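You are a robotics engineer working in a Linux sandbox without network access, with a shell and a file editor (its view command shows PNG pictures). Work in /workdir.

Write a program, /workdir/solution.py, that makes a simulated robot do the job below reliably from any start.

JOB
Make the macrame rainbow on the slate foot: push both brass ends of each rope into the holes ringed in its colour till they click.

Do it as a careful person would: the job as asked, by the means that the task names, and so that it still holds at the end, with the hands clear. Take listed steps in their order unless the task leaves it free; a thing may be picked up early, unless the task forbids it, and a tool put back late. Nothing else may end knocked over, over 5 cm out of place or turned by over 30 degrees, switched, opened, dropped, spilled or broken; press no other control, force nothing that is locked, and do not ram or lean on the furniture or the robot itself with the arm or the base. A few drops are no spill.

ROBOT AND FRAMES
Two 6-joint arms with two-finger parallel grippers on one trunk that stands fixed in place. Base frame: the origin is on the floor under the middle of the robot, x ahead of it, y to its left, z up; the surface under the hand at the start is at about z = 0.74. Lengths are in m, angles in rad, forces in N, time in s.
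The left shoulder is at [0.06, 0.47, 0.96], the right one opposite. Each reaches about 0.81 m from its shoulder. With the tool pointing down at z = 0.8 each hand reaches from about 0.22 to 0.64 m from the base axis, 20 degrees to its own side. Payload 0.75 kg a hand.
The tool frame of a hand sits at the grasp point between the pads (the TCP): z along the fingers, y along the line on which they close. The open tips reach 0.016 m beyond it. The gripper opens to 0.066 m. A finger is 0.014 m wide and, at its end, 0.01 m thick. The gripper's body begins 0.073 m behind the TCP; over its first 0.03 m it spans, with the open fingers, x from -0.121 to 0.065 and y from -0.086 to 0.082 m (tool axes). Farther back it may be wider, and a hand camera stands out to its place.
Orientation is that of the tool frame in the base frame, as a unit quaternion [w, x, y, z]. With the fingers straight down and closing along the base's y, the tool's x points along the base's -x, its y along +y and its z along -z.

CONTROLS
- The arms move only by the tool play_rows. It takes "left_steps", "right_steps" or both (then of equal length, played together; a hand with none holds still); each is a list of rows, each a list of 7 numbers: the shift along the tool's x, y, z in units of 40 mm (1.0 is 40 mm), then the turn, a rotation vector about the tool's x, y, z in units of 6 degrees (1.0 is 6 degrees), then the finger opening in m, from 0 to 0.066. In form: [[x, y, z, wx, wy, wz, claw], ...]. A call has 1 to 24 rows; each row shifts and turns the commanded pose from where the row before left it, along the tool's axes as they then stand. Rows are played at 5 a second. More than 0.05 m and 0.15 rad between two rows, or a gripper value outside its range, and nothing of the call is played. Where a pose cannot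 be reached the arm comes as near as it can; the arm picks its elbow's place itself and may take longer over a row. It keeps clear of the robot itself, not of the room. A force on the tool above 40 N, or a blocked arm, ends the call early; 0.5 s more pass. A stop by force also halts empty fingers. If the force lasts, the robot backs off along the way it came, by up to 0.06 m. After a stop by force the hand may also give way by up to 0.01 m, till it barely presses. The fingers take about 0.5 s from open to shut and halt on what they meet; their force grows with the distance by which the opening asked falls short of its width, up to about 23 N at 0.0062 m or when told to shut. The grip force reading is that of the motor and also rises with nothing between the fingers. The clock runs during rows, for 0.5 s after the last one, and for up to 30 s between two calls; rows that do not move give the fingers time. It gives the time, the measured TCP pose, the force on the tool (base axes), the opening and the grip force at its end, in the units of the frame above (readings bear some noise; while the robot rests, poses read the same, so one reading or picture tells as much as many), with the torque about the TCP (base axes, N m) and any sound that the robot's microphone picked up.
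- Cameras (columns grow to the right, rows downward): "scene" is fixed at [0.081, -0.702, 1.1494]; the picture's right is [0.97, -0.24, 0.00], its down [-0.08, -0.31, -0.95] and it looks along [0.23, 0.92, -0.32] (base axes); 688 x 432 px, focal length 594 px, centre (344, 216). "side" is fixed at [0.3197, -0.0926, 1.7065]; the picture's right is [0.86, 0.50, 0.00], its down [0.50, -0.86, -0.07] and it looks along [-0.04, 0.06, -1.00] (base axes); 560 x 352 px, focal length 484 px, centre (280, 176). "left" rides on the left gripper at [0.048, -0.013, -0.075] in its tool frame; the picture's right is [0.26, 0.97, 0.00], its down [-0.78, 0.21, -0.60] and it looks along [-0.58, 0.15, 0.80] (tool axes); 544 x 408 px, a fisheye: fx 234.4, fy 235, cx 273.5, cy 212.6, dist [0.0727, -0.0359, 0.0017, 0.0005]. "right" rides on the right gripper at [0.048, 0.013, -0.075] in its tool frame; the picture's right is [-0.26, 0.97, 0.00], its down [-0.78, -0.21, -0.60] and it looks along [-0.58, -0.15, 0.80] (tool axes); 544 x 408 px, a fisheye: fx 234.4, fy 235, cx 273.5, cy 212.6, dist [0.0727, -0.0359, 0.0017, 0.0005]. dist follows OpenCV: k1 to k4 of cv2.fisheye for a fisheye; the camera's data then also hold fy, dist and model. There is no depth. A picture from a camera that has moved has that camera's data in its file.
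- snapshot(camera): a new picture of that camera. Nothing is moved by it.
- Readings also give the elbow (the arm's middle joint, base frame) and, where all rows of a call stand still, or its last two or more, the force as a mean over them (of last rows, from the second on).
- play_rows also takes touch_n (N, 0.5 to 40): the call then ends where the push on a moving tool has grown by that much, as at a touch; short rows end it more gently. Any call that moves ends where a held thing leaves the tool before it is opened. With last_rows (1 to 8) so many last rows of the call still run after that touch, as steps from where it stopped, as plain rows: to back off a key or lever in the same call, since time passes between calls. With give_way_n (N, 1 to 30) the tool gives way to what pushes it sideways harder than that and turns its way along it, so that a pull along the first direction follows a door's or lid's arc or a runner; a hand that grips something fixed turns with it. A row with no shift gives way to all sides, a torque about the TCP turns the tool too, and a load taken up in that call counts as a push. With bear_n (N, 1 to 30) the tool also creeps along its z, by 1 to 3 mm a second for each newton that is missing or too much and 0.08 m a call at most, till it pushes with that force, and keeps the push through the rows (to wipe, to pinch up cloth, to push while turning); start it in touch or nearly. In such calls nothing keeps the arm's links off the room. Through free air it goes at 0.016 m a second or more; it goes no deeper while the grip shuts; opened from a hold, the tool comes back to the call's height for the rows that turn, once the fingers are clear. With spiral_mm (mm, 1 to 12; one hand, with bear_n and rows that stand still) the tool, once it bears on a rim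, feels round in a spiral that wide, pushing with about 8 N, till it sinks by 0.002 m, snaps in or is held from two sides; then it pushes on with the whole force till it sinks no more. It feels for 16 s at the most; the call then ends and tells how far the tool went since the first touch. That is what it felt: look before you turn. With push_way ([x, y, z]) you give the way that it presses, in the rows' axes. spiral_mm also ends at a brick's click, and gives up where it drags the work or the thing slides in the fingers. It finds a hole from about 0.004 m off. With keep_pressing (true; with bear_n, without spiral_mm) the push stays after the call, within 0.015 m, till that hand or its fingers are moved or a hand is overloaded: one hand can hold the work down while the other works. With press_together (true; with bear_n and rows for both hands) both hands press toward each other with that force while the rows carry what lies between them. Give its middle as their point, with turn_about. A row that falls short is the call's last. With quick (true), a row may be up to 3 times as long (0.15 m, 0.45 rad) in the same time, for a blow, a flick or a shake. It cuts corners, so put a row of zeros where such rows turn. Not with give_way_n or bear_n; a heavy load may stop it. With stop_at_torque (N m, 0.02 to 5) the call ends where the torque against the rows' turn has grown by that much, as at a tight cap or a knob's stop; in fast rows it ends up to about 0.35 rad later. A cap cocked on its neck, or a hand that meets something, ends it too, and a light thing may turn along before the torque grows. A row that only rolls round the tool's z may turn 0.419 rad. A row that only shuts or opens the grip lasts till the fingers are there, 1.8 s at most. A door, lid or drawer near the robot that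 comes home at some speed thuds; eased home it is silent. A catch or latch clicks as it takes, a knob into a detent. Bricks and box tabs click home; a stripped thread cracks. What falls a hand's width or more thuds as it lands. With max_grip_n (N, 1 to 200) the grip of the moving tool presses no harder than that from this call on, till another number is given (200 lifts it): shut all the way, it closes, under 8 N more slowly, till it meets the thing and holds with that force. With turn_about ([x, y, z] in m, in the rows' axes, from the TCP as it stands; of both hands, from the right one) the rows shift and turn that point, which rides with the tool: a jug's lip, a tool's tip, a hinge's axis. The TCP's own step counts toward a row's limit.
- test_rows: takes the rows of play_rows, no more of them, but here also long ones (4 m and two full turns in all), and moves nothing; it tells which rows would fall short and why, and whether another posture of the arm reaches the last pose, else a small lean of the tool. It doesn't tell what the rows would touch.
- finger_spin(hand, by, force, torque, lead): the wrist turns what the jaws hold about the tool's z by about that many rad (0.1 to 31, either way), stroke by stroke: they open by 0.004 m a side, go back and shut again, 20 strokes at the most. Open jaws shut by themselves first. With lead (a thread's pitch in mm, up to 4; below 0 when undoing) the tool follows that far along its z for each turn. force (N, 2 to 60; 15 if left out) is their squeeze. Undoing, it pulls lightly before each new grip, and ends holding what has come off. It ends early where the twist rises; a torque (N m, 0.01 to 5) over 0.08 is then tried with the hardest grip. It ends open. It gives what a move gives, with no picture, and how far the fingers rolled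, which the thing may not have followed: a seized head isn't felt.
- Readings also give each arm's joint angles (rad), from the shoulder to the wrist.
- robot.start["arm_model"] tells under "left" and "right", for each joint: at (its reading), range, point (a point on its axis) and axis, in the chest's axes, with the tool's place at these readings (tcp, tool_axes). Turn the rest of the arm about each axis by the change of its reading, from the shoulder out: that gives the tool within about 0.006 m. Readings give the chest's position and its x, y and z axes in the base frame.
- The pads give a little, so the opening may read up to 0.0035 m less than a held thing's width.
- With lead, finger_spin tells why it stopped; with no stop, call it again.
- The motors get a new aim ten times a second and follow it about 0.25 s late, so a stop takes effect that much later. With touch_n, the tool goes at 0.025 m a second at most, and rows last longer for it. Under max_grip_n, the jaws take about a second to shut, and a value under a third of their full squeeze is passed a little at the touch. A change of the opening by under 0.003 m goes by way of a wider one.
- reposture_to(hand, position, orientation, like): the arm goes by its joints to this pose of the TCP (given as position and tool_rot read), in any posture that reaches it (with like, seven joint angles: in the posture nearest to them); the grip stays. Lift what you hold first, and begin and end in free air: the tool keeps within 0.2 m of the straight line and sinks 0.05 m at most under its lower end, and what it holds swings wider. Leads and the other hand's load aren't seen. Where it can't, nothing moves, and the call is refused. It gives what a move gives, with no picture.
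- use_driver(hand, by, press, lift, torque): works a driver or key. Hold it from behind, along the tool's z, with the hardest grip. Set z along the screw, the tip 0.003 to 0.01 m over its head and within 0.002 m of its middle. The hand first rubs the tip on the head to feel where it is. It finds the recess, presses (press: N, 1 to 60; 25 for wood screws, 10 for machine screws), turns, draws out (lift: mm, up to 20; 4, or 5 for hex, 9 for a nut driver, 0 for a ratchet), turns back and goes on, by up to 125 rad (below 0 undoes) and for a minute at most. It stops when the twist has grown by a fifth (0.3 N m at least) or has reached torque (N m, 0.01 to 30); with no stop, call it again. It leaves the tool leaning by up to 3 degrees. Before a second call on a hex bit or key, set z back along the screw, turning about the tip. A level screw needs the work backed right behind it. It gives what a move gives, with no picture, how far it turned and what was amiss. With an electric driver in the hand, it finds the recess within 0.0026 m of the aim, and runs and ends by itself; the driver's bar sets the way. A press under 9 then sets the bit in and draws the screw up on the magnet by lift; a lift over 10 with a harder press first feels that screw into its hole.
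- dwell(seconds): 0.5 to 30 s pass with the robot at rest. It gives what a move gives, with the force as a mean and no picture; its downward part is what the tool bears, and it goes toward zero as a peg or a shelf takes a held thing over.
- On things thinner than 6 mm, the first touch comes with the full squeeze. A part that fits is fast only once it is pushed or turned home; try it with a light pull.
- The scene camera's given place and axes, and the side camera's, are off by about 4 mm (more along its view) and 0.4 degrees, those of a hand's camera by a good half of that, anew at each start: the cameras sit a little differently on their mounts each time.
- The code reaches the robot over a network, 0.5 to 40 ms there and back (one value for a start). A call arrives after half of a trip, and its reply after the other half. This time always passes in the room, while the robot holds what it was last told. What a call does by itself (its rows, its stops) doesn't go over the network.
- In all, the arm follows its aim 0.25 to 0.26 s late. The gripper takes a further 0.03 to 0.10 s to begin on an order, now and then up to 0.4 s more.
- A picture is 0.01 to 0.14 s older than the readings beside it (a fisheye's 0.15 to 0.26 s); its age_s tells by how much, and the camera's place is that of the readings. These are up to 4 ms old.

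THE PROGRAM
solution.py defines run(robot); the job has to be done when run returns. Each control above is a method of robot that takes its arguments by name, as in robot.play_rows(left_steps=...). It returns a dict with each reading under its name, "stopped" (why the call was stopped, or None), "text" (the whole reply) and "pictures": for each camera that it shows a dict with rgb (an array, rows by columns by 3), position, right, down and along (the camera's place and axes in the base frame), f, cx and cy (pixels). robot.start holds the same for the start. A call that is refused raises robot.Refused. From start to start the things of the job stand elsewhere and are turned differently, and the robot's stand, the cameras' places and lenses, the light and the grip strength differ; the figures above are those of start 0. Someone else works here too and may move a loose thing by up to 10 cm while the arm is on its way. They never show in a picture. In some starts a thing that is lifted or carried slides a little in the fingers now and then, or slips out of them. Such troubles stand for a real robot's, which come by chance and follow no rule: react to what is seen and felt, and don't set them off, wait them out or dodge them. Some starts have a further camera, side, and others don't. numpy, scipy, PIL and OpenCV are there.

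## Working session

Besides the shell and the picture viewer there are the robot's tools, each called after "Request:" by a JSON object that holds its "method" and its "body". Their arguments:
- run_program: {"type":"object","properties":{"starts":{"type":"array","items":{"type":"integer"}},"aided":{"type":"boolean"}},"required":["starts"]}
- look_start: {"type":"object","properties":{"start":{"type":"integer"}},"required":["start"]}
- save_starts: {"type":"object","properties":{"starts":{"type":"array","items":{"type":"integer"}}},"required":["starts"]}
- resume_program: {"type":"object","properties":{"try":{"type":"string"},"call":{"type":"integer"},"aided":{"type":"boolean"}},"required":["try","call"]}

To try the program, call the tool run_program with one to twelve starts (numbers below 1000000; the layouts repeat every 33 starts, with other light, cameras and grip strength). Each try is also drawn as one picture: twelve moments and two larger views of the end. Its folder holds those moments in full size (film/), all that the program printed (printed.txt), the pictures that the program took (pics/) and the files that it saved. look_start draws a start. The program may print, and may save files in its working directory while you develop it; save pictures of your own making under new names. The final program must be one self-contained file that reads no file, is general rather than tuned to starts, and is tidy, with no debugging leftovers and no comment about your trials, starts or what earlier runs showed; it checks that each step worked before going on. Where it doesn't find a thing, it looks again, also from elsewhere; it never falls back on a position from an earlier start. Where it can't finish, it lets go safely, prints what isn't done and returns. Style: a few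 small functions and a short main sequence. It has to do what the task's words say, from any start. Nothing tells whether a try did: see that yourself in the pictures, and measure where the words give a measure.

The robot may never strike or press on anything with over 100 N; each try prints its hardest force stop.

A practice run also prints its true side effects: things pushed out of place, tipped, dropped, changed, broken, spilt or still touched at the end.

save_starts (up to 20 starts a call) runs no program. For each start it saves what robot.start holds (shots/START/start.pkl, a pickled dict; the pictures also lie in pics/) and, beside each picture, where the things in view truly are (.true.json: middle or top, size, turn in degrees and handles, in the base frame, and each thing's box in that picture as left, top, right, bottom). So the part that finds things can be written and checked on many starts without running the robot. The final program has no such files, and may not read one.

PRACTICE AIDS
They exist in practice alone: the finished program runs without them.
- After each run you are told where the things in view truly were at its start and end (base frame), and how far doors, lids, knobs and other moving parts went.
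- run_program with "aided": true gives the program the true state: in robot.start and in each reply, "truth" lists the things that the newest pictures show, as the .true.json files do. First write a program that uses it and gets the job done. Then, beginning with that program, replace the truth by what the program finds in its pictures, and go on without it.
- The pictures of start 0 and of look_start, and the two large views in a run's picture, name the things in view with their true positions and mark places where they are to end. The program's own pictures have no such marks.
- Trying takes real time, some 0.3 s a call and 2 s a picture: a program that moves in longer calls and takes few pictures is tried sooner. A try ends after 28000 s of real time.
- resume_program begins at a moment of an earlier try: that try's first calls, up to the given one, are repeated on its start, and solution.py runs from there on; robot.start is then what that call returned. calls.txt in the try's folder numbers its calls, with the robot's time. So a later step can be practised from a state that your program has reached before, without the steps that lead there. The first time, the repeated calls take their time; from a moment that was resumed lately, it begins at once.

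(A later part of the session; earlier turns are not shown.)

View /workdir/view/a.png

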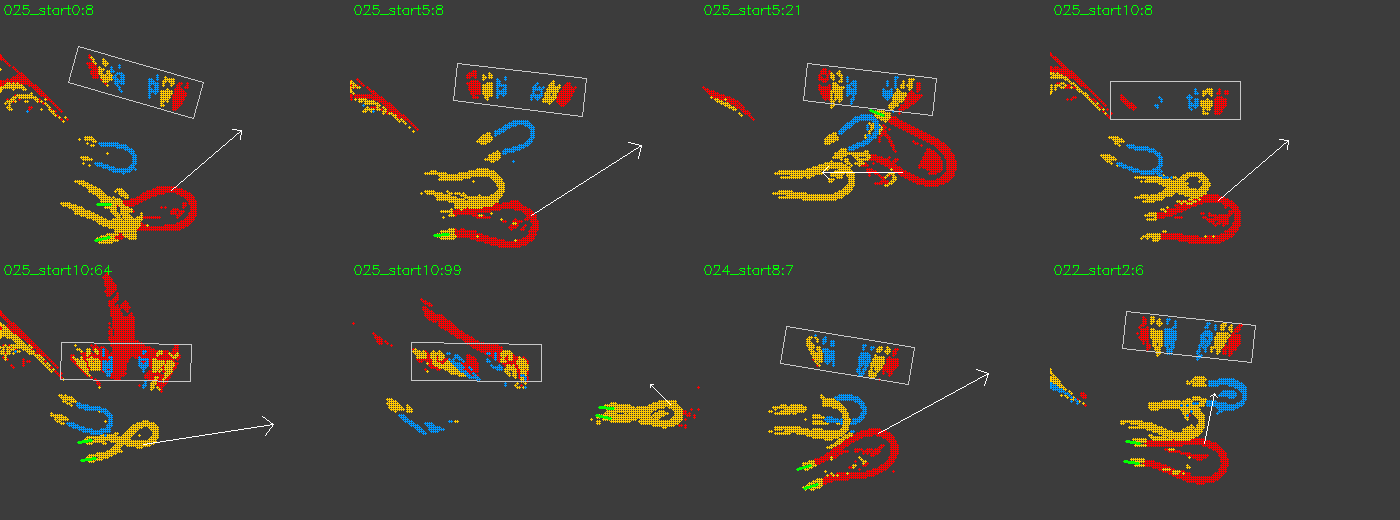

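```bash
cd /workdir && wc -l src/p?.py dev/dbg.py && cat src/p1.py
```

```text
  347 src/p1.py
  150 src/p2.py
  308 src/p3.py
  398 src/p4.py
   89 dev/dbg.py
 1292 total
"""Plug the three ropes of a macrame rainbow into its slate foot, outermost first.

The right hand does the work, guided by its own camera. Every sight of the foot also
calibrates the arm, whose readings alone are too coarse for a 6 mm pin.
"""
import collections
import contextlib
import copy

import cv2
import numpy as np
from scipy.cluster.hierarchy import fclusterdata
from scipy.spatial import cKDTree
from scipy.spatial.transform import Rotation

# The work. The foot's frame lies in the middle of its top, with y along the row of holes.
TABLE, FOOT_TOP = 0.74, 0.772
FOOT_HALF = np.array([0.0375, 0.13, 0.016])
HOLE_OFFSET = {"red": 0.092, "yellow": 0.064, "blue": 0.036}
RING_RADIUS = 0.012
# A plug is placed by the middle of its ferrule and the direction of its pin.
FERRULE_RADIUS, FERRULE_HALF, PIN_RADIUS, PIN_TIP, ROPE_RADIUS = 0.0075, 0.013, 0.003, 0.027, 0.006

# The right arm.
SHOULDER = np.array([0.06, -0.47, 0.96])
UPPER_ARM, FOREARM, HAND, ELBOW_BEND = 0.30594, 0.3, 0.1997, 0.1974
JOINT_LOW = np.array([-3.054, -1.815, 0.035, -3.054, -1.833, -3.054])
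JOINT_HIGH = np.array([3.054, 1.222, 3.107, 3.054, 2.199, 3.054])
FINGER_TIP, WIDE_OPEN = 0.0165, 0.066
X, Y, Z = np.eye(3)


# ---------------------------------------------------------------- geometry

def unit(v):
    return v / (np.linalg.norm(v, axis=-1, keepdims=True) + 1e-12)


def pose(position=(0, 0, 0), axes=np.eye(3)):
    result = np.eye(4)
    result[:3, :3], result[:3, 3] = axes, position
    return result


def turn(vector):
    return cv2.Rodrigues(np.asarray(vector, float))[0]


def twist(six):
    return pose(six[:3], turn(six[3:]))


def twist_between(first, second):
    step = np.linalg.solve(first, second)
    return np.r_[step[:3, 3], Rotation.from_matrix(step[:3, :3]).as_rotvec()]


def to_world(frame, points):
    return points @ frame[:3, :3].T + frame[:3, 3]


def to_local(frame, points):
    return (points - frame[:3, 3]) @ frame[:3, :3]


def leaning(heading, tilt):
    """Tool axes with the fingers tilted from straight down towards a heading, camera below."""
    return turn(Z * heading) @ turn(Y * (np.pi - tilt))


def grid(*ticks):
    return np.stack(np.meshgrid(*ticks, indexing="ij"), -1).reshape(-1, len(ticks))


def slopes(function, at, step=1e-5):
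    """The derivative of a function, with one last axis for its arguments."""
    base = function(at)
    return np.stack([(function(at + step * d) - base) / step for d in np.eye(len(at))], -1)


def forward(q):
    plane = turn(Z * q[0])
    forearm = plane @ turn(Y * (q[1] + q[2]))
    tool = forearm @ turn(Z * q[3]) @ turn(Y * q[4]) @ turn(Z * q[5])
    upper = plane @ turn(Y * (q[1] + ELBOW_BEND))
    return pose(SHOULDER + upper[:, 2] * UPPER_ARM + forearm[:, 2] * FOREARM + tool[:, 2] * HAND, tool)


def inverse(tool, wrist=1):
    """Joint angles for a tool pose with the wrist bent one way (1) or the other (-1), or None."""
    reach = tool[:3, 3] - tool[:3, 2] * HAND - SHOULDER
    length = np.linalg.norm(reach)
    if not 0.15 < length < UPPER_ARM + FOREARM - 0.002:
        return None
    azimuth, pitch = np.arctan2(reach[1], reach[0]), np.arccos(reach[2] / length)
    upper = pitch - np.arccos((UPPER_ARM ** 2 + length ** 2 - FOREARM ** 2) / (2 * UPPER_ARM * length))
    fore = pitch + np.arccos((FOREARM ** 2 + length ** 2 - UPPER_ARM ** 2) / (2 * FOREARM * length))
    m = (turn(Z * azimuth) @ turn(Y * fore)).T @ tool[:3, :3]
    q = np.array([azimuth, upper - ELBOW_BEND, fore - upper + ELBOW_BEND,
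                  np.arctan2(wrist * m[1, 2], wrist * m[0, 2]), wrist * np.arccos(np.clip(m[2, 2], -1, 1)),
                  np.arctan2(wrist * m[2, 1], -wrist * m[2, 0])])
    return q if np.all((q > JOINT_LOW) & (q < JOINT_HIGH)) else None


def finger_points(opening, side):
    """Points on one wedge-shaped finger, in the tool frame."""
    back, across, out = grid(np.r_[0:0.03:0.005, 0.03:0.091:0.012], [0, 0.5, 1], [0, 1]).T
    top = np.interp(back, [0, 0.055, 0.066], [0.008, 0.018, 0.029])
    bottom = np.interp(back, [0, 0.07], [-0.002, -0.029])
    thickness = np.where(out, np.interp(back, [0, 0.017, 0.06], [0.002, 0.01, 0.028]), 0.1 * back)
    return np.c_[bottom + across * (top - bottom), side * (opening / 2 + thickness), FINGER_TIP - back]


# ---------------------------------------------------------------- pictures

def above(values, level, softness):
    return 0.5 + 0.5 * np.tanh((values - level) / (2 * softness))


def sample(image, pixels):
    """An image's values at pixel positions of any shape; zero outside."""
    flat = np.nan_to_num(pixels.reshape(-1, 2)).astype(np.float32)
    rows = np.resize(flat, (len(flat) // 1000 + 1, 1000, 2))
    return cv2.remap(image, rows, None, cv2.INTER_LINEAR).ravel()[:len(flat)].reshape(pixels.shape[:-1])


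class View:
    """A picture of the hand camera, with its pose and how much each pixel looks like each material."""

    def __init__(self, picture, seat, opening):
        self.picture, self.pose = picture, np.eye(4)
        r, g, b = cv2.split(cv2.GaussianBlur(picture["rgb"].astype(np.float32), (0, 0), 0.6))
        clear = cv2.circle(np.zeros_like(r), (round(picture["cx"]), round(picture["cy"])), 258, 1, -1)
        for side in (-1, 1):
            finger = self.project(to_local(seat, finger_points(opening, side)))
            cv2.fillConvexPoly(clear, cv2.convexHull(finger.round().astype(np.int32)), 0)
        warm, golden = np.log((r + 6) / (g + 6)), np.log((g + 6) / (b + 6))
        red = above(warm - np.maximum(golden - 0.3, 0), 0.45, 0.06)
        self.wood_level = wood_level = np.median(golden[(clear > 0) & (golden > 0.18) & (golden < 0.5)])
        self.goldness = cv2.morphologyEx(np.clip(golden, wood_level, 0.9) * (1 - red) + wood_level * red,
                                         cv2.MORPH_CLOSE, np.ones((3, 3)))
        gold = above(self.goldness, wood_level + 0.2, 0.04)
        grey = above(-golden, -0.2, 0.05) * above(-abs(warm), -0.25, 0.04)
        looks = {"red": red, "yellow": gold, "blue": above(-warm, 0.2, 0.05), "grey": grey,
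                 "slate": above(-golden, -0.12, 0.05) * above(-g, -135, 10), "white": grey * above(g, 135, 10),
                 "wood": above(golden, 0.2, 0.04) * above(g, 55, 8), "anything": 1}
        self.like = {material: clear * look for material, look in looks.items()}
        dark = above(-r, -95, 10)
        # For each kind of edge: what lies inside, what lies outside, and what drops across it.
        self.edges = {"red": (self.like["red"], grey, r - g), "blue": (self.like["blue"], grey, b - r),
                      "yellow": (self.like["yellow"], grey, (r + g) / 2 - b),
                      "slate": (self.like["slate"], self.like["wood"], -r),
                      "brass": (gold, 1 - gold, -b), "finger": (dark, 1 - dark, -r)}

    def project(self, points):
        """Pixels of points given in the camera's frame."""
        lens, off_axis = self.picture, np.hypot(points[..., 0], points[..., 1]) + 1e-9
        angle = np.minimum(np.arctan2(off_axis, points[..., 2]), 1.5)
        scale = angle * np.polyval([*lens["dist"][::-1], 1], angle * angle) / off_axis
        return points[..., :2] * scale[..., None] * (lens["f"], lens["fy"]) + (lens["cx"] + 0.4, lens["cy"] + 0.4)

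    def pixels(self, points):
        return self.project(to_local(self.pose, points))

    def shows(self, material, points):
        return sample(self.like[material], self.pixels(points))


def find_edges(view, pixels, normals, materials, width):
    """How far out along each normal the edge of its material lies, and whether there is one."""
    steps = np.arange(-width - 2, width + 2.1, 0.5)
    lines = pixels[:, None] + normals[:, None] * steps[:, None]
    offsets, found = np.zeros(len(pixels)), np.zeros(len(pixels), bool)
    for material in set(materials):
        mine = materials == material
        inside, outside, level = (sample(image, lines[mine]) for image in view.edges[material])
        agrees = inside[:, :-8] * outside[:, 8:]
        drop = np.maximum(level[:, 3:-5] - level[:, 5:-3], 0)
        best = (agrees * drop * np.exp(-0.5 * (steps[4:-4] / width) ** 2))[:, 1:-1].argmax(1) + 1
        row = np.arange(len(best))
        before, peak, after = drop[row, best - 1], drop[row, best], drop[row, best + 1]
        between = np.clip(0.5 * (before - after) / np.minimum(before - 2 * peak + after, -1e-3), -1, 1)
        offsets[mine] = steps[4:-4][best] + 0.5 * between
        found[mine] = (agrees[row, best] > 0.35) & (peak > 4)
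    return offsets, found


def fit_outline(view, outline, materials, prior, widest):
    """Fit a model to the picture's edges, searching ever more narrowly.

    outline(x) gives three rows of points in the camera's frame: on the model's outline, a
    little along it, and a little inside it. Returns x, its covariance and which points fit.
    """
    x, information = np.zeros(len(prior)), np.linalg.inv(prior)
    for width in [w for w in (30, 20, 12, 8, 5) if w <= widest] + [3, 2]:
        pixels, along, inside = view.project(outline(x))
        normals = unit((along - pixels)[:, ::-1] * (1, -1))
        normals *= np.sign(((pixels - inside) * normals).sum(1))[:, None]
        offsets, found = find_edges(view, pixels, normals, materials, width)
        jacobian = slopes(lambda at: (view.project(outline(at)[0]) * normals).sum(1), x)
        start, spread = x, max(0.5, width / 4)
        for _ in range(5):
            miss = jacobian @ (x - start) - offsets
            weights = found / (spread ** 2 + miss ** 2) / 4
            covariance = np.linalg.inv(jacobian.T @ (jacobian * weights[:, None]) + information)
            x = x - covariance @ (jacobian.T @ (weights * miss) + information @ x)
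    return x, covariance, found & (abs(miss) < 1)


# ---------------------------------------------------------------- the foot

def foot_outline(eye):
    """The rings and the foot's silhouette as seen from a place, both in the foot's frame."""
    rows, materials = [], []
    for colour, offset in HOLE_OFFSET.items():
        for side, angle in grid([-1, 1], np.arange(20) * np.pi / 10):
            out = np.array([np.cos(angle), np.sin(angle), 0])
            rows.append([side * offset * Y + RING_RADIUS * out + 0.0004 * Z, np.cross(out, Z), -out])
            materials.append(colour)
    eye, bevelled = eye + FOOT_HALF[2] * Z, FOOT_HALF - (0.0002, 0, 0.001)
    for axis in range(3):
        for signs in grid([-1, 1], [-1, 1]):
            corner = np.insert(signs, axis, 0)
            if np.sum(eye * corner > FOOT_HALF) == 1:
                for t in np.arange(0.006 - FOOT_HALF[axis], FOOT_HALF[axis] - 0.004, 0.008):
                    direction = np.eye(3)[axis]
                    rows.append([corner * bevelled + t * direction - FOOT_HALF[2] * Z, direction, -corner])
                    materials.append("slate")
    points, along, inward = np.swapaxes(rows, 0, 1)
    return np.array([points, points + 1e-4 * along, points + 1e-3 * inward]), np.array(materials)


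def fingertip_outline():
    """The outline of the wide-open fingertips as the hand camera sees it, in the tool frame."""
    corners = np.array([(11, 9.9, 0.2), (8.2, 0.4, 17), (-1.9, 0.2, 16.2), (-8.4, 2, -0.9)]) / 1000 + Y * WIDE_OPEN / 2
    rows = []
    for path in (corners, corners * (1, -1, 1)):
        for start, end in zip(path, path[1:]):
            for t in np.linspace(0.2, 0.8, 7):
                point = start + t * (end - start)
                rows.append([point, point + 0.01 * (end - start), point + 0.05 * (path.mean(0) - point)])
    return np.swapaxes(rows, 0, 1)


def search_foot(view):
    """Where the row of rings best matches the picture: (x, y, yaw) and the match, 0 to 1."""
    xs, ys = np.arange(0.25, 0.72, 0.003), np.arange(-0.5, 0.3, 0.003)
    plane = grid(xs, ys, [FOOT_TOP]).reshape(len(xs), len(ys), 3)
    seen = {m: cv2.blur(view.shows(m, plane), (5, 5)) for m in (*HOLE_OFFSET, "slate")}
    marks = [(c, 0, s * d) for c, d in HOLE_OFFSET.items() for s in (-1, 1)]
    marks += [("slate", x, y) for x, y in grid([-0.025, 0.025], [-0.1, 0, 0.1])] + [("slate", 0, 0)]
    best = (None, 0)
    for yaw in np.radians(np.arange(-90, 90, 3)):
        rings, slate = 0, 0
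        for material, x, y in marks:
            shift = (turn(Z * yaw) @ (x, y, 0))[:2] / 0.003
            moved = np.roll(seen[material], -shift.round().astype(int), (0, 1))
            rings, slate = (rings, slate + moved / 7) if material == "slate" else (rings + moved / 6, slate)
        match = rings * slate
        i, j = np.unravel_index(match.argmax(), match.shape)
        if match[i, j] > best[1]:
            best = (np.array([xs[i], ys[j], yaw]), match[i, j])
    return best


class Calibration:
    """A Kalman filter over the joint offsets, the camera's seat, the hand's passing error and the foot."""
    JOINTS, SEAT, PASSING, FOOT = slice(0, 6), slice(6, 12), slice(12, 18), slice(18, 21)
    PASSING_SPREAD = np.repeat([0.0012, 0.006], 3)

    def __init__(self, mount):
        self.mount, self.x, self.q = mount, np.zeros(21), np.zeros(6)
        self.cov = np.diag(np.r_[[0.03] * 6, [0.0023] * 3, [0.003] * 3, self.PASSING_SPREAD, [1] * 3] ** 2)

    def hand(self, q, x=None):
        x = self.x if x is None else x
        return forward(q + x[self.JOINTS]) @ twist(x[self.PASSING])

    def seat(self, x=None):
        return self.mount @ twist((self.x if x is None else x)[self.SEAT])

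    def foot(self, x=None):
        place = (self.x if x is None else x)[self.FOOT]
        return pose((*place[:2], FOOT_TOP), turn(Z * place[2]))

    def joints_for(self, tool, wrist):
        q = inverse(tool @ np.linalg.inv(twist(self.x[self.PASSING])), wrist)
        return None if q is None else q - self.x[self.JOINTS]

    def seat_known(self):
        return np.trace(self.cov[6:9, 6:9]) < 0.0012 ** 2

    def foot_known(self):
        return self.cov[18, 18] < 0.5

    def moved_to(self, q):
        """The passing error is forgotten as the arm moves."""
        keep = np.ones(21)
        keep[self.PASSING] = np.exp(-0.05 - np.linalg.norm(q - self.q))
        self.x, self.cov, self.q = self.x * keep, self.cov * np.outer(keep, keep), q
        self.cov[self.PASSING, self.PASSING] += np.diag((1 - keep[self.PASSING] ** 2) * self.PASSING_SPREAD ** 2)

    def doubt_foot(self, distance):
        self.cov[self.FOOT, self.FOOT] += np.diag(np.array([distance, distance, 6 * distance]) ** 2)

    def place_foot(self, place):
        self.x[self.FOOT] = place
        self.cov[self.FOOT, :] = self.cov[:, self.FOOT] = 0
        self.doubt_foot(0.03)

    def learn(self, view, camera, points, materials, slack):
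        """Update from the outline of a thing, camera(x) being the camera's pose in that thing's frame."""
        expected = camera(self.x)
        jacobian = slopes(lambda x: twist_between(expected, camera(x)), self.x)
        prior = jacobian @ self.cov @ jacobian.T
        widest = 8 + 300 * np.sqrt(np.trace(prior[:3, :3])) / np.linalg.norm(expected[:3, 3])
        shift, posterior, fits = fit_outline(
            view, lambda x: to_local(expected @ twist(x), points), materials, prior, widest)
        if fits.sum() >= 25 and np.sum(fits & (materials != "slate")) >= 10:
            gain = self.cov @ jacobian.T @ np.linalg.inv(prior)
            for _ in range(2):
                self.x = self.x + gain @ twist_between(camera(self.x), expected @ twist(shift))
            self.cov = self.cov - (1 - slack) * gain @ (prior - posterior) @ gain.T
        view.pose = self.hand(self.q) @ self.seat()
        return fits

    def sight_fingers(self, view):
        points = fingertip_outline()
        self.learn(view, self.seat, points, np.full(points.shape[1], "finger"), 0.02)

    def sight_foot(self, view):
        """Returns how many of the 120 points on the six rings fit the picture."""
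        def camera(x):
            return np.linalg.solve(self.foot(x), self.hand(self.q, x) @ self.seat(x))

        return self.learn(view, camera, *foot_outline(camera(self.x)[:3, 3]), 0)[:120].sum()

    def track_foot(self, view):
        """Sight the foot, and search the whole picture for it if few of its rings are where they were."""
        fitting = self.sight_foot(view) if self.foot_known() else 0
        place, match = search_foot(view) if fitting < 45 else (None, 0)
        if match > 0.15:
            afresh = copy.deepcopy(self)
            afresh.place_foot(place)
            if afresh.sight_foot(view) > max(fitting + 20, 45):
                self.x, self.cov = afresh.x, afresh.cov
        view.pose = self.hand(self.q) @ self.seat()
```

```bash
cd /workdir && cat src/p2.py src/p3.py
```

```text
# ---------------------------------------------------------------- the plugs

class Plug:
    def __init__(self, centre, axis, colour=None, score=0):
        self.centre, self.axis, self.colour, self.score = centre, unit(axis), colour, score

    def seen_from(self, frame):
        return Plug(to_local(frame, self.centre), self.axis @ frame[:3, :3], self.colour, self.score)

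    def carried_by(self, frame):
        return self.seen_from(np.linalg.inv(frame))

    def tip(self):
        return self.centre + PIN_TIP * self.axis

    def frame(self, sideways):
        x = unit(np.cross(sideways, self.axis))
        return pose(self.centre, np.column_stack([x, np.cross(self.axis, x), self.axis]))

    def distance(self, points, behind=FERRULE_HALF):
        """How far points lie from the plug's centre line."""
        along = np.clip((points - self.centre) @ self.axis, -behind, PIN_TIP)
        return np.linalg.norm(points - self.centre - along[:, None] * self.axis, axis=1)


# Test points on a plug's silhouette, in mm: place along the axis, place sideways, bulge of an end
# face seen obliquely, and the outward normal (along, sideways). Ferrule, shoulders, pin, tip.
SILHOUETTE = np.array([(t, s * 7.5, 0, 0, s) for t in (-10, 0, 10) for s in (-1, 1)]
                      + [(13, s * 5.8, 4.8, 1, 0) for s in (-1, 1)]
                      + [(23, s * 3, 0, 0, s) for s in (-1, 1)] + [(24, 0, 0, 1, 0)])


def match_plugs(view, centres, axes, margin):
    """For guessed plugs: how well their outline fits, which rope follows, and how much this view counts."""
    ray = unit(centres - view.pose[:3, 3])
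    cosine = np.sum(axes * ray, 1)[:, None]
    sine, along = np.sqrt(1 - cosine ** 2), unit(axes - cosine * ray)
    origin = view.pixels(centres)
    steps = np.stack([view.pixels(centres + 0.01 * way) - view.pixels(centres - 0.01 * way)
                      for way in (along, np.cross(ray, along))], 1) / 20

    def at(image, t, w):
        return sample(image, origin[:, None] + np.stack(np.broadcast_arrays(t, w), -1) @ steps)

    t, w, bulge, normal_t, normal_w = SILHOUETTE.T
    t = t * sine + bulge * abs(cosine) + 3 * (w == 0)
    inner, outer = (at(view.goldness, t + m * normal_t, w + m * normal_w) for m in (-margin - 0.5, margin))
    edges = np.clip((inner - outer) / (0.5 * (inner - view.wood_level) + 0.1), 0.03, 1)
    pin = np.prod(edges[:, 8:], 1) ** (1 / 3)
    body = at(view.like["yellow"], np.array([-9, -9, 0, 0, 9, 9]) * sine, np.tile([-4, 4], 3)).mean(1)
    fit = np.sqrt(pin * body) * (0.5 * edges[:, :6].mean(1) + 0.25 * edges[:, 6:8].mean(1) + 0.25 * pin)
    behind = -13 * sine - 7.5 * abs(cosine) - np.array([1, 1, 4, 4]) - margin
    ropes = np.stack([at(view.like[colour], behind, np.tile([-2.5, 2.5], 2)).mean(1) for colour in HOLE_OFFSET], 1)
    nearness = 0.2 / np.linalg.norm(centres - view.pose[:3, 3], axis=1)
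    return fit, ropes, (nearness * sine[:, 0] * at(view.like["anything"], t, w).mean(1) ** 2) ** 2


def score_plugs(views, centres, axes, margin):
    """The views' joint vote on guessed plugs, and each guess's colour."""
    matches = [match_plugs(view, centres, axes, margin) for view in views]
    total = sum(count for _, _, count in matches) + 0.1
    ropes = sum(rope * count[:, None] for _, rope, count in matches) / total[:, None]
    score = sum(fit * count for fit, _, count in matches) / total * (0.5 + 0.5 * ropes.max(1))
    lowest = centres[:, 2] - np.maximum(FERRULE_RADIUS * np.hypot(*axes.T[:2]) + FERRULE_HALF * abs(axes[:, 2]),
                                        -PIN_TIP * axes[:, 2])
    lying = np.exp(-((lowest - TABLE) / 0.003) ** 2 - (axes[:, 2] / 0.1) ** 2)
    return score * (1 + 0.06 * lying) - 30 * np.maximum(TABLE - 0.001 - lowest, 0), ropes.argmax(1)


def refine_plug(views, plug, spread=0.003):
    """Improve a guess by drawing ever tighter clouds of guesses round the best ones."""
    random = np.random.default_rng(0)
    cloud = np.r_[plug.centre, plug.axis] + random.normal(size=(400, 6)) * np.repeat([spread, 0.15], 3)
    for margin in (2.5, 2.5, 2, 2, 1.5, 1.5, 1.5, 1.5):
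        cloud[:, 3:] = unit(cloud[:, 3:])
        best = cloud[np.argsort(-score_plugs(views, cloud[:, :3], cloud[:, 3:], margin)[0])[:40]]
        cloud = random.multivariate_normal(best.mean(0), 1.5 * np.cov(best.T), 400)
    centre, axis = best[:, :3].mean(0), unit(best[:, 3:].mean(0))
    scores, colours = score_plugs(views, centre[None], axis[None], 1.5)
    return Plug(centre, axis, list(HOLE_OFFSET)[colours[0]], scores[0])


def find_plugs(views, least=0.5):
    """The plugs with a bare pin that these views show, the surest first."""
    cells = grid(np.arange(0.12, 0.68, 0.004), np.arange(-0.55, 0.25, 0.004), TABLE + np.arange(0.0075, 0.13, 0.006))
    golden = seen = 0
    for view in views:
        pixels = view.pixels(cells)
        golden = golden + sample(cv2.blur(view.like["yellow"], (5, 5)), pixels)
        seen = seen + sample(view.like["anything"], pixels)
    cells = cells[(golden > 1.3) & (golden > 0.6 * seen)]
    number = np.arange(200)
    rise, angle = (number + 0.5) / 140 - 1, number * np.pi * (3 - np.sqrt(5))
    ways = np.c_[np.sqrt(1 - rise ** 2) * np.cos(angle), np.sqrt(1 - rise ** 2) * np.sin(angle), rise]
    hint = np.zeros((len(cells), len(ways)))
    for view in views:
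        body, pin, beyond = (view.shows("yellow", cells[:, None] + t * ways) for t in (-0.01, 0.019, 0.034))
        hint += body * pin * (1 - beyond)
    cell, way = np.unravel_index(np.argsort(-hint, axis=None)[:30000], hint.shape)
    centres, axes = cells[cell], ways[way]
    scores = score_plugs(views, centres, axes, 3)[0]
    plugs = []
    while len(scores) and scores.max() > 0.6 * least and len(plugs) < 16:
        best = scores.argmax()
        plugs.append(refine_plug(views, Plug(centres[best], axes[best])))
        scores[(np.linalg.norm(centres - centres[best], axis=1) < 0.014) & (axes @ axes[best] > 0.5)] = 0
    found = []
    for plug in sorted(plugs, key=lambda p: -p.score):
        if plug.score > least and all(np.linalg.norm(plug.centre - p.centre) > 0.014 for p in found):
            found.append(plug)
    return found


def plug_outline(plug):
    """The outline of a plug given in the camera's frame, seen from about its side."""
    side = unit(np.cross(plug.axis, plug.centre))
    near = np.cross(plug.axis, side)
    rows = []
    # Rims: place along the axis, radius, the end they face, and the angles at which they show.
    for t, radius, end, angles in ((PIN_TIP, 0.0018, 1, (-40, -15, 15, 40)),
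                                   (FERRULE_HALF, 0.0068, 1, (-66, -56, -46, -38, 38, 46, 56, 66)),
                                   (-FERRULE_HALF, 0.0068, -1, (-75, -66, 66, 75))):
        middle = plug.centre + t * plug.axis
        bulge = end * np.sign(plug.axis @ middle) * near
        rows += [[middle + radius * (np.cos(a) * bulge + np.sin(a) * side), np.cos(a) * side - np.sin(a) * bulge,
                  -end * plug.axis] for a in np.radians(angles)]
    for radius, places in ((FERRULE_RADIUS, np.linspace(-0.0115, 0.0115, 20)), (PIN_RADIUS, np.linspace(0.016, 0.024, 5))):
        rows += [[plug.centre + t * plug.axis + s * radius * side, plug.axis, -s * side] for t in places for s in (-1, 1)]
    points, along, inward = np.swapaxes(rows, 0, 1)
    return np.array([points, points + 1e-4 * along, points + 1e-3 * inward])


def measure_held(view, seat, guess):
    """The plug between the fingers, in the tool frame; its score is the share of its outline that fits."""
    def moved(x):
        return Plug(guess.centre * (1, 0, 1) + x[:3], turn((x[3], x[4], 0)) @ (guess.axis * (1, 0, 1)), guess.colour)

    materials = np.full(plug_outline(guess).shape[1], "brass")
    prior = np.diag(np.array([0.002, 0.0005, 0.002, 0.03, 0.12]) ** 2)
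    options = []
    for slide, pitch in grid([0, -0.004, 0.004], [0, -0.14, 0.14]):
        start = np.r_[slide * guess.axis, 0, pitch]
        x, _, fits = fit_outline(view, lambda x: plug_outline(moved(start + x).seen_from(seat)), materials, prior, 8)
        options.append((fits.mean(), start + x))
    best = max(share for share, _ in options)
    plug = moved(np.median([x for share, x in options if share > best - 0.03], 0))
    plug.score = best
    return plug


# ---------------------------------------------------------------- keeping clear

def box_points(low, high):
    return grid(*(np.linspace(a, b, int((b - a) / 0.016) + 2) for a, b in zip(low, high)))


# The gripper's rail, camera, bracket and wrist motor, in the tool frame.
HAND_BODY = np.vstack([box_points(*box) for box in (
    ((-0.038, -0.08, -0.108), (0.028, 0.08, -0.073)), ((0.042, 0.002, -0.1), (0.065, 0.024, -0.08)),
    ((-0.121, -0.025, -0.135), (-0.06, 0.025, -0.09)), ((-0.04, -0.04, -0.23), (0.04, 0.04, -0.13)))])
CARD_SIZE = (0.049, 0.1, 0.126)  # half width, half length, height
SIGHT_LINE = unit(np.array([-0.12, -0.12, 1]))
PLATFORM, PLATFORM_HALF = np.array([-0.1, 0, 0.807]), np.array([0.275, 0.8, 0.043])


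def box_distance(points, half):
    beyond = abs(points) - half
    return np.linalg.norm(np.maximum(beyond, 0), axis=1) + np.minimum(beyond.max(1), 0)


def hand_points(opening):
    return np.vstack([finger_points(opening, -1), finger_points(opening, 1), HAND_BODY])


def find_card(views):
    """The pose of the folded card: its roof looks white, and the table shows all round it."""
    up, along, side = grid([0.06, 0.3, 0.55, 0.8], np.linspace(-0.094, 0.094, 5), [-1, 1]).T
    roof = np.c_[side * (1 - up) * (CARD_SIZE[0] - 0.003), along, up * CARD_SIZE[2]]
    skirt = np.vstack([grid([-0.06, 0.06], [-0.09, -0.03, 0.03, 0.09], [0]), grid([-0.04, 0.04], [-0.11, 0.11], [0])])
    places = grid(np.arange(0.25, 0.68, 0.006), np.arange(-0.45, 0.45, 0.006), [TABLE])
    places = places[sum(view.shows("white", places + 0.02 * Z) - view.shows("wood", places + 0.02 * Z)
                        for view in views) > 0.5]
    best = (0.6, None)
    for yaw in np.radians(np.arange(-45, 46, 5)) if len(places) else ():
        axes = turn(Z * yaw)
        white, seen = (sum(view.shows(material, places[:, None] + roof @ axes.T) for view in views).sum(1)
                       for material in ("white", "anything"))
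        table = np.max([view.shows("wood", places[:, None] + skirt @ axes.T) for view in views], 0).mean(1)
        match = white / (seen + 10) + 0.5 * table
        if match.max() > best[0]:
            best = (match.max(), pose(places[match.argmax()], axes))
    return best[1]


def find_ropes(views):
    """The places over the table that most views show as rope or brass, by colour; brass counts as yellow."""
    cells = grid(np.arange(0.14, 0.66, 0.004), np.arange(-0.5, 0.22, 0.004), TABLE + np.arange(0.006, 0.17, 0.005))
    votes = np.zeros((len(cells), 4), np.float32)
    for view in views:
        pixels = view.pixels(cells)
        votes += np.column_stack([sample(view.like[material], pixels) for material in (*HOLE_OFFSET, "anything")])
        keep = votes[:, 3] - votes[:, :3].sum(1) < 1.5
        cells, votes = cells[keep], votes[keep]
    solid = votes[:, :3].sum(1) > np.maximum(0.72 * votes[:, 3], 1.5)
    return {colour: flattened(cells[solid & (votes[:, :3].argmax(1) == k)]) for k, colour in enumerate(HOLE_OFFSET)}


def flattened(cells):
    """Views from above make a lying rope look tall; drop the places just over it."""
    height = cells[:, 2] - TABLE
    lying = cKDTree(np.vstack([cells[height < 0.008, :2], np.zeros(2)]))
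    return cells[(height < 0.013) | (height > 0.06) | (lying.query(cells[:, :2])[0] > 0.013)]


class Room:
    """What the hand has to keep clear of: table, platform, foot, card and the plugs already seated."""

    def __init__(self, calibration):
        self.calibration, self.card = calibration, None
        self.seated = {colour: set() for colour in HOLE_OFFSET}

    def hole(self, colour, side):
        return to_world(self.calibration.foot(), side * HOLE_OFFSET[colour] * Y)

    def gaps(self, points):
        """Distances of points from the table, and from everything else."""
        on_foot = to_local(self.calibration.foot(), points)
        gaps = [box_distance(on_foot + FOOT_HALF[2] * Z, FOOT_HALF), box_distance(points - PLATFORM, PLATFORM_HALF)]
        if self.card is not None:
            x, y, z = abs(to_local(self.card, points)).T
            roof = (x * CARD_SIZE[2] + (z - CARD_SIZE[2]) * CARD_SIZE[0]) / np.hypot(CARD_SIZE[0], CARD_SIZE[2])
            gaps.append(np.max([roof, y - CARD_SIZE[1], z - CARD_SIZE[2]], 0) - 0.008)
        for colour, sides in self.seated.items():
            for side in sides:
                x, y, z = (on_foot - side * HOLE_OFFSET[colour] * Y).T
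                gaps.append(np.hypot(np.hypot(x, y), np.maximum(z - 0.035, 0)) - FERRULE_RADIUS)
        return points[:, 2] - TABLE, np.min(gaps, 0)

    def lying_part(self, cells):
        """The largest connected part of a rope's places that lies on the open table."""
        cells = cells[(cells[:, 2] < TABLE + 0.013) & (self.gaps(cells)[1] > 0.004)]
        if len(cells) < 20:
            raise Trouble("it was not found on the table")
        labels = fclusterdata(cells, 0.009, "distance")
        return cells[labels == np.bincount(labels).argmax()]

    def clearance(self, tools, opening):
        points = hand_points(opening)
        return min(np.min(self.gaps(to_world(tool, points))) for tool in tools)

    def leeway(self, tool, opening):
        """Like clearance, but also from the space that the arches take up."""
        points = to_world(tool, hand_points(opening))
        arches = box_distance(to_local(self.calibration.foot(), points), np.array([0.02, 0.1, 0.14]))
        return min(np.min(self.gaps(points)), arches.min() if any(self.seated.values()) else 1)


# ---------------------------------------------------------------- the arm

class Trouble(Exception):
    """A step did not work; the hand lets go and the plug is tried afresh."""


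def quaternion(tool):
    return np.roll(Rotation.from_matrix(tool[:3, :3]).as_quat(), 1).tolist()


def shifted(tool, shift):
    return pose(tool[:3, 3] + shift, tool[:3, :3])


def rows_between(start, end, opening, step=0.02):
    """Rows for play_rows that lead straight from one commanded pose to another."""
    shift, rotation = np.split(twist_between(start, end), 2)
    count = int(max(np.linalg.norm(shift) / step, np.linalg.norm(rotation) / 0.1)) + 1
    return [[*(shift @ turn(rotation * k / count) / count / 0.04), *(np.degrees(rotation) / count / 6), opening]
            for k in range(count)]


def strides(start, end, longest):
    return np.linspace(start, end, int(np.abs(end - start).max() / longest) + 2)[1:]


def park_left_hand(robot):
    w, *xyz = robot.start["left_tool_rot"]
    start = pose(robot.start["left_position"], Rotation.from_quat([*xyz, w]).as_matrix())
    rows = rows_between(start, pose((0.3, 0.45, 1.1), start[:3, :3]), WIDE_OPEN, 0.035)
    robot.play_rows(left_steps=np.array(rows).tolist())


class Arm:
    """The right arm. Poses are true ones; commands and readings pass through the calibration.

    Each joint trails its command by its sag, and by its friction in the way it last moved.
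    """
    FRICTION = np.array([4, 11, 7.5, 3, 3, 4.5]) / 1000
    NEAR_ENOUGH = np.array([0.7, 0.8, 1, 2, 2, 4]) / 1000

    def __init__(self, robot):
        self.robot, self.opening, self.heard = robot, WIDE_OPEN, ""
        self.read(robot.start)
        picture = robot.start["pictures"]["right"]
        axes = Rotation.from_matrix(np.column_stack([picture[way] for way in ("right", "down", "along")]))
        self.calibration = Calibration(np.linalg.solve(forward(self.q), pose(picture["position"], axes.as_matrix())))
        self.room = Room(self.calibration)
        self.command, self.sag, self.strain, self.friction = self.q, np.zeros(6), np.zeros(6), self.FRICTION

    def read(self, reply):
        """Take in a reply. The position is read more finely than the joints, so it refines them."""
        q = np.delete(reply["right_joint angles"], 2)
        jacobian = slopes(lambda at: forward(at)[:3, 3], q)
        self.q = q + np.linalg.pinv(jacobian) @ (reply["right_position"] - forward(q)[:3, 3])
        self.width, self.force = reply["right_opening"], np.array(reply["right_ft_force"])
        self.heard += str(reply.get("heard") or "")
        return reply

    @property
    def tool(self):
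        return self.calibration.hand(self.q)

    @property
    def wrist(self):
        return 1 if self.q[4] > 0 else -1

    def joints(self, tool):
        q = self.calibration.joints_for(tool, self.wrist)
        if q is None:
            raise Trouble("out of reach")
        return q

    def look(self):
        reply = self.robot.snapshot(camera="right")
        view = View(reply["pictures"]["right"], self.calibration.seat(), max(self.width, 0))
        self.calibration.moved_to(self.q)
        view.pose = self.tool @ self.calibration.seat()
        if self.width > WIDE_OPEN - 0.001 and not self.calibration.seat_known():
            self.calibration.sight_fingers(view)
        self.calibration.track_foot(view)
        return view

    def aim(self, q):
        self.strain = np.clip(self.strain + (q - self.command) / self.friction, -1, 1)
        self.command = q

    def play(self, stops=(), still=2, step=0.02, **options):
        """Lead the command straight through these joint angles, then rest."""
        rows = []
        for q in stops:
            rows += rows_between(forward(self.command), forward(q), self.opening, step)
            self.aim(q)
        rows += [[0, 0, 0, 0, 0, 0, self.opening]] * still
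        for first in range(0, len(rows), 24):
            reply = self.robot.play_rows(right_steps=np.array(rows[first:first + 24], float).tolist(), **options)
            if self.read(reply)["stopped"] or "out of reach" in reply["text"]:
                self.relax()
                raise Trouble("the arm fell short: " + (reply["stopped"] or "out of reach"))

    def set_joints(self, q):
        tool = forward(q)
        reply = self.robot.reposture_to(hand="right", position=tool[:3, 3].tolist(), orientation=quaternion(tool),
                                        like=np.insert(q, 2, 0).tolist())
        self.aim(q)
        return self.read(reply)

    def relax(self):
        """Put the command where the arm is, which takes all load off the hand."""
        self.set_joints(self.q + self.sag)
        self.strain = np.zeros(6)

    def follow(self, path):
        """Pass through these joint angles in free air; by rows where a move by the joints is refused."""
        for goal in path:
            goal = goal + self.sag + np.sign(goal - self.q) * self.friction
            for q in strides(self.command, goal, 1.2):
                try:
                    stopped = self.set_joints(q)["stopped"]
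                except self.robot.Refused:
                    stopped = self.play(strides(self.command, q, 0.07), step=0.04)
                if stopped or np.abs(self.q - q).max() > 0.3:
                    self.relax()
                    raise Trouble("the arm fell short: " + (stopped or "it took another posture"))
        self.play(still=1)
        self.sag = self.command - self.q - self.strain * self.friction

    def grip(self, opening):
        self.opening = opening
        self.play(still=3)

    def glide(self, tool, step=0.02):
        """Move straight to a pose. Joints that turn back are first led across their friction."""
        miss = self.joints(tool) - self.q
        moving = abs(miss) > self.NEAR_ENOUGH
        taut = self.command + moving * (np.sign(miss) - self.strain) * self.friction
        self.play([taut, taut + moving * miss], step=step)

    def settle(self, tool, tolerance=0.0006):
        """Close in on a pose in free air, learning the friction from the joints that turn back."""
        for attempt in range(7):
            before = self.strain
            self.glide(tool, 0.008)
            if attempt:
                short = (self.joints(tool) - self.q) * (self.strain - before) / 2
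                self.friction = np.clip(self.friction + 0.3 * short, 0.5 * self.FRICTION, 1.7 * self.FRICTION)
            if np.linalg.norm(self.tool[:3, 3] - tool[:3, 3]) < tolerance:
                return

    def swing(self, tool, wrist, least_height=0):
        """Go to a pose by the joints: directly if the way is clear, else up, over and down."""
        goal = self.calibration.joints_for(tool, wrist) if wrist else None
        if goal is None:
            raise Trouble("out of reach")
        for room, inward, height in grid([0.027, 0.012], [0, 0.06], np.maximum([0, 0.95, 1.0, 1.06], least_height)):
            stops = [self.q, self.raised(self.tool, self.wrist, height, inward), self.raised(tool, wrist, height), goal]
            if all(q is not None for q in stops) and self.path_is_clear(stops, room):
                return self.follow([q for q, after in zip(stops[1:], stops[2:])
                                    if min(np.abs(q - after).max(), np.abs(q - self.q).max()) > 0.02] + [goal])
        raise Trouble("no clear way for the hand")

    def raised(self, tool, wrist, height, inward=0):
        """Joints for this pose lifted to a height, drawn towards the shoulder as far as reach needs."""
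        lift, way = max(height - tool[2, 3], 0) * Z, unit((SHOULDER - tool[:3, 3]) * (1, 1, 0))
        options = (self.calibration.joints_for(shifted(tool, lift + d * way), wrist) for d in np.arange(inward, 0.2, 0.02))
        return next((q for q in options if q is not None), None)

    def path_is_clear(self, stops, room):
        for first, second in zip(stops, stops[1:]):
            gaps = np.array([self.room.leeway(self.calibration.hand(q), self.width)
                             for q in [first, *strides(first, second, 0.06)]])
            if gaps.min() < min(gaps[0], gaps[-1], room) - 0.002:
                return False
        return True

    def choose_wrist(self, tools, wrists=(1, -1)):
        """The wrist's bend that reaches all these poses well, preferably the present one; or None."""
        options = []
        for wrist in wrists:
            path = [self.calibration.joints_for(tool, wrist) for tool in tools]
            if all(q is not None and abs(q[4]) > 0.25 and np.all((q > JOINT_LOW + 0.08) & (q < JOINT_HIGH - 0.08))
                   for q in path) and np.ptp(path, axis=0).max() < 1.2:
                options.append((np.abs(path[0] - self.q).max() + 1.5 * (wrist != self.wrist) - 0.5 * wrist, wrist))
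        return min(options)[1] if options else None

    def view_of(self, target, heading, tilt, distance):
        """Look at a place, leaning towards the shoulder as far as reach needs; None if the hand cannot get there."""
        for lean, back in grid(np.arange(0, 0.8, 0.1), [0, 0.05]):
            axes = turn(lean * unit(np.cross(target - SHOULDER, Z))) @ leaning(np.radians(heading), np.radians(tilt))
            tool = pose(target - axes @ (self.calibration.mount[:3, 3] + (distance + back) * SIGHT_LINE), axes)
            wrist = self.choose_wrist([tool])
            if wrist and self.room.leeway(tool, self.opening) > 0.03:
                self.swing(tool, wrist)
                return self.look()
        return None

    def views_of(self, target, sights):
        views = [self.view_of(np.asarray(target), *sight) for sight in sights]
        return [view for view in views if view]
```

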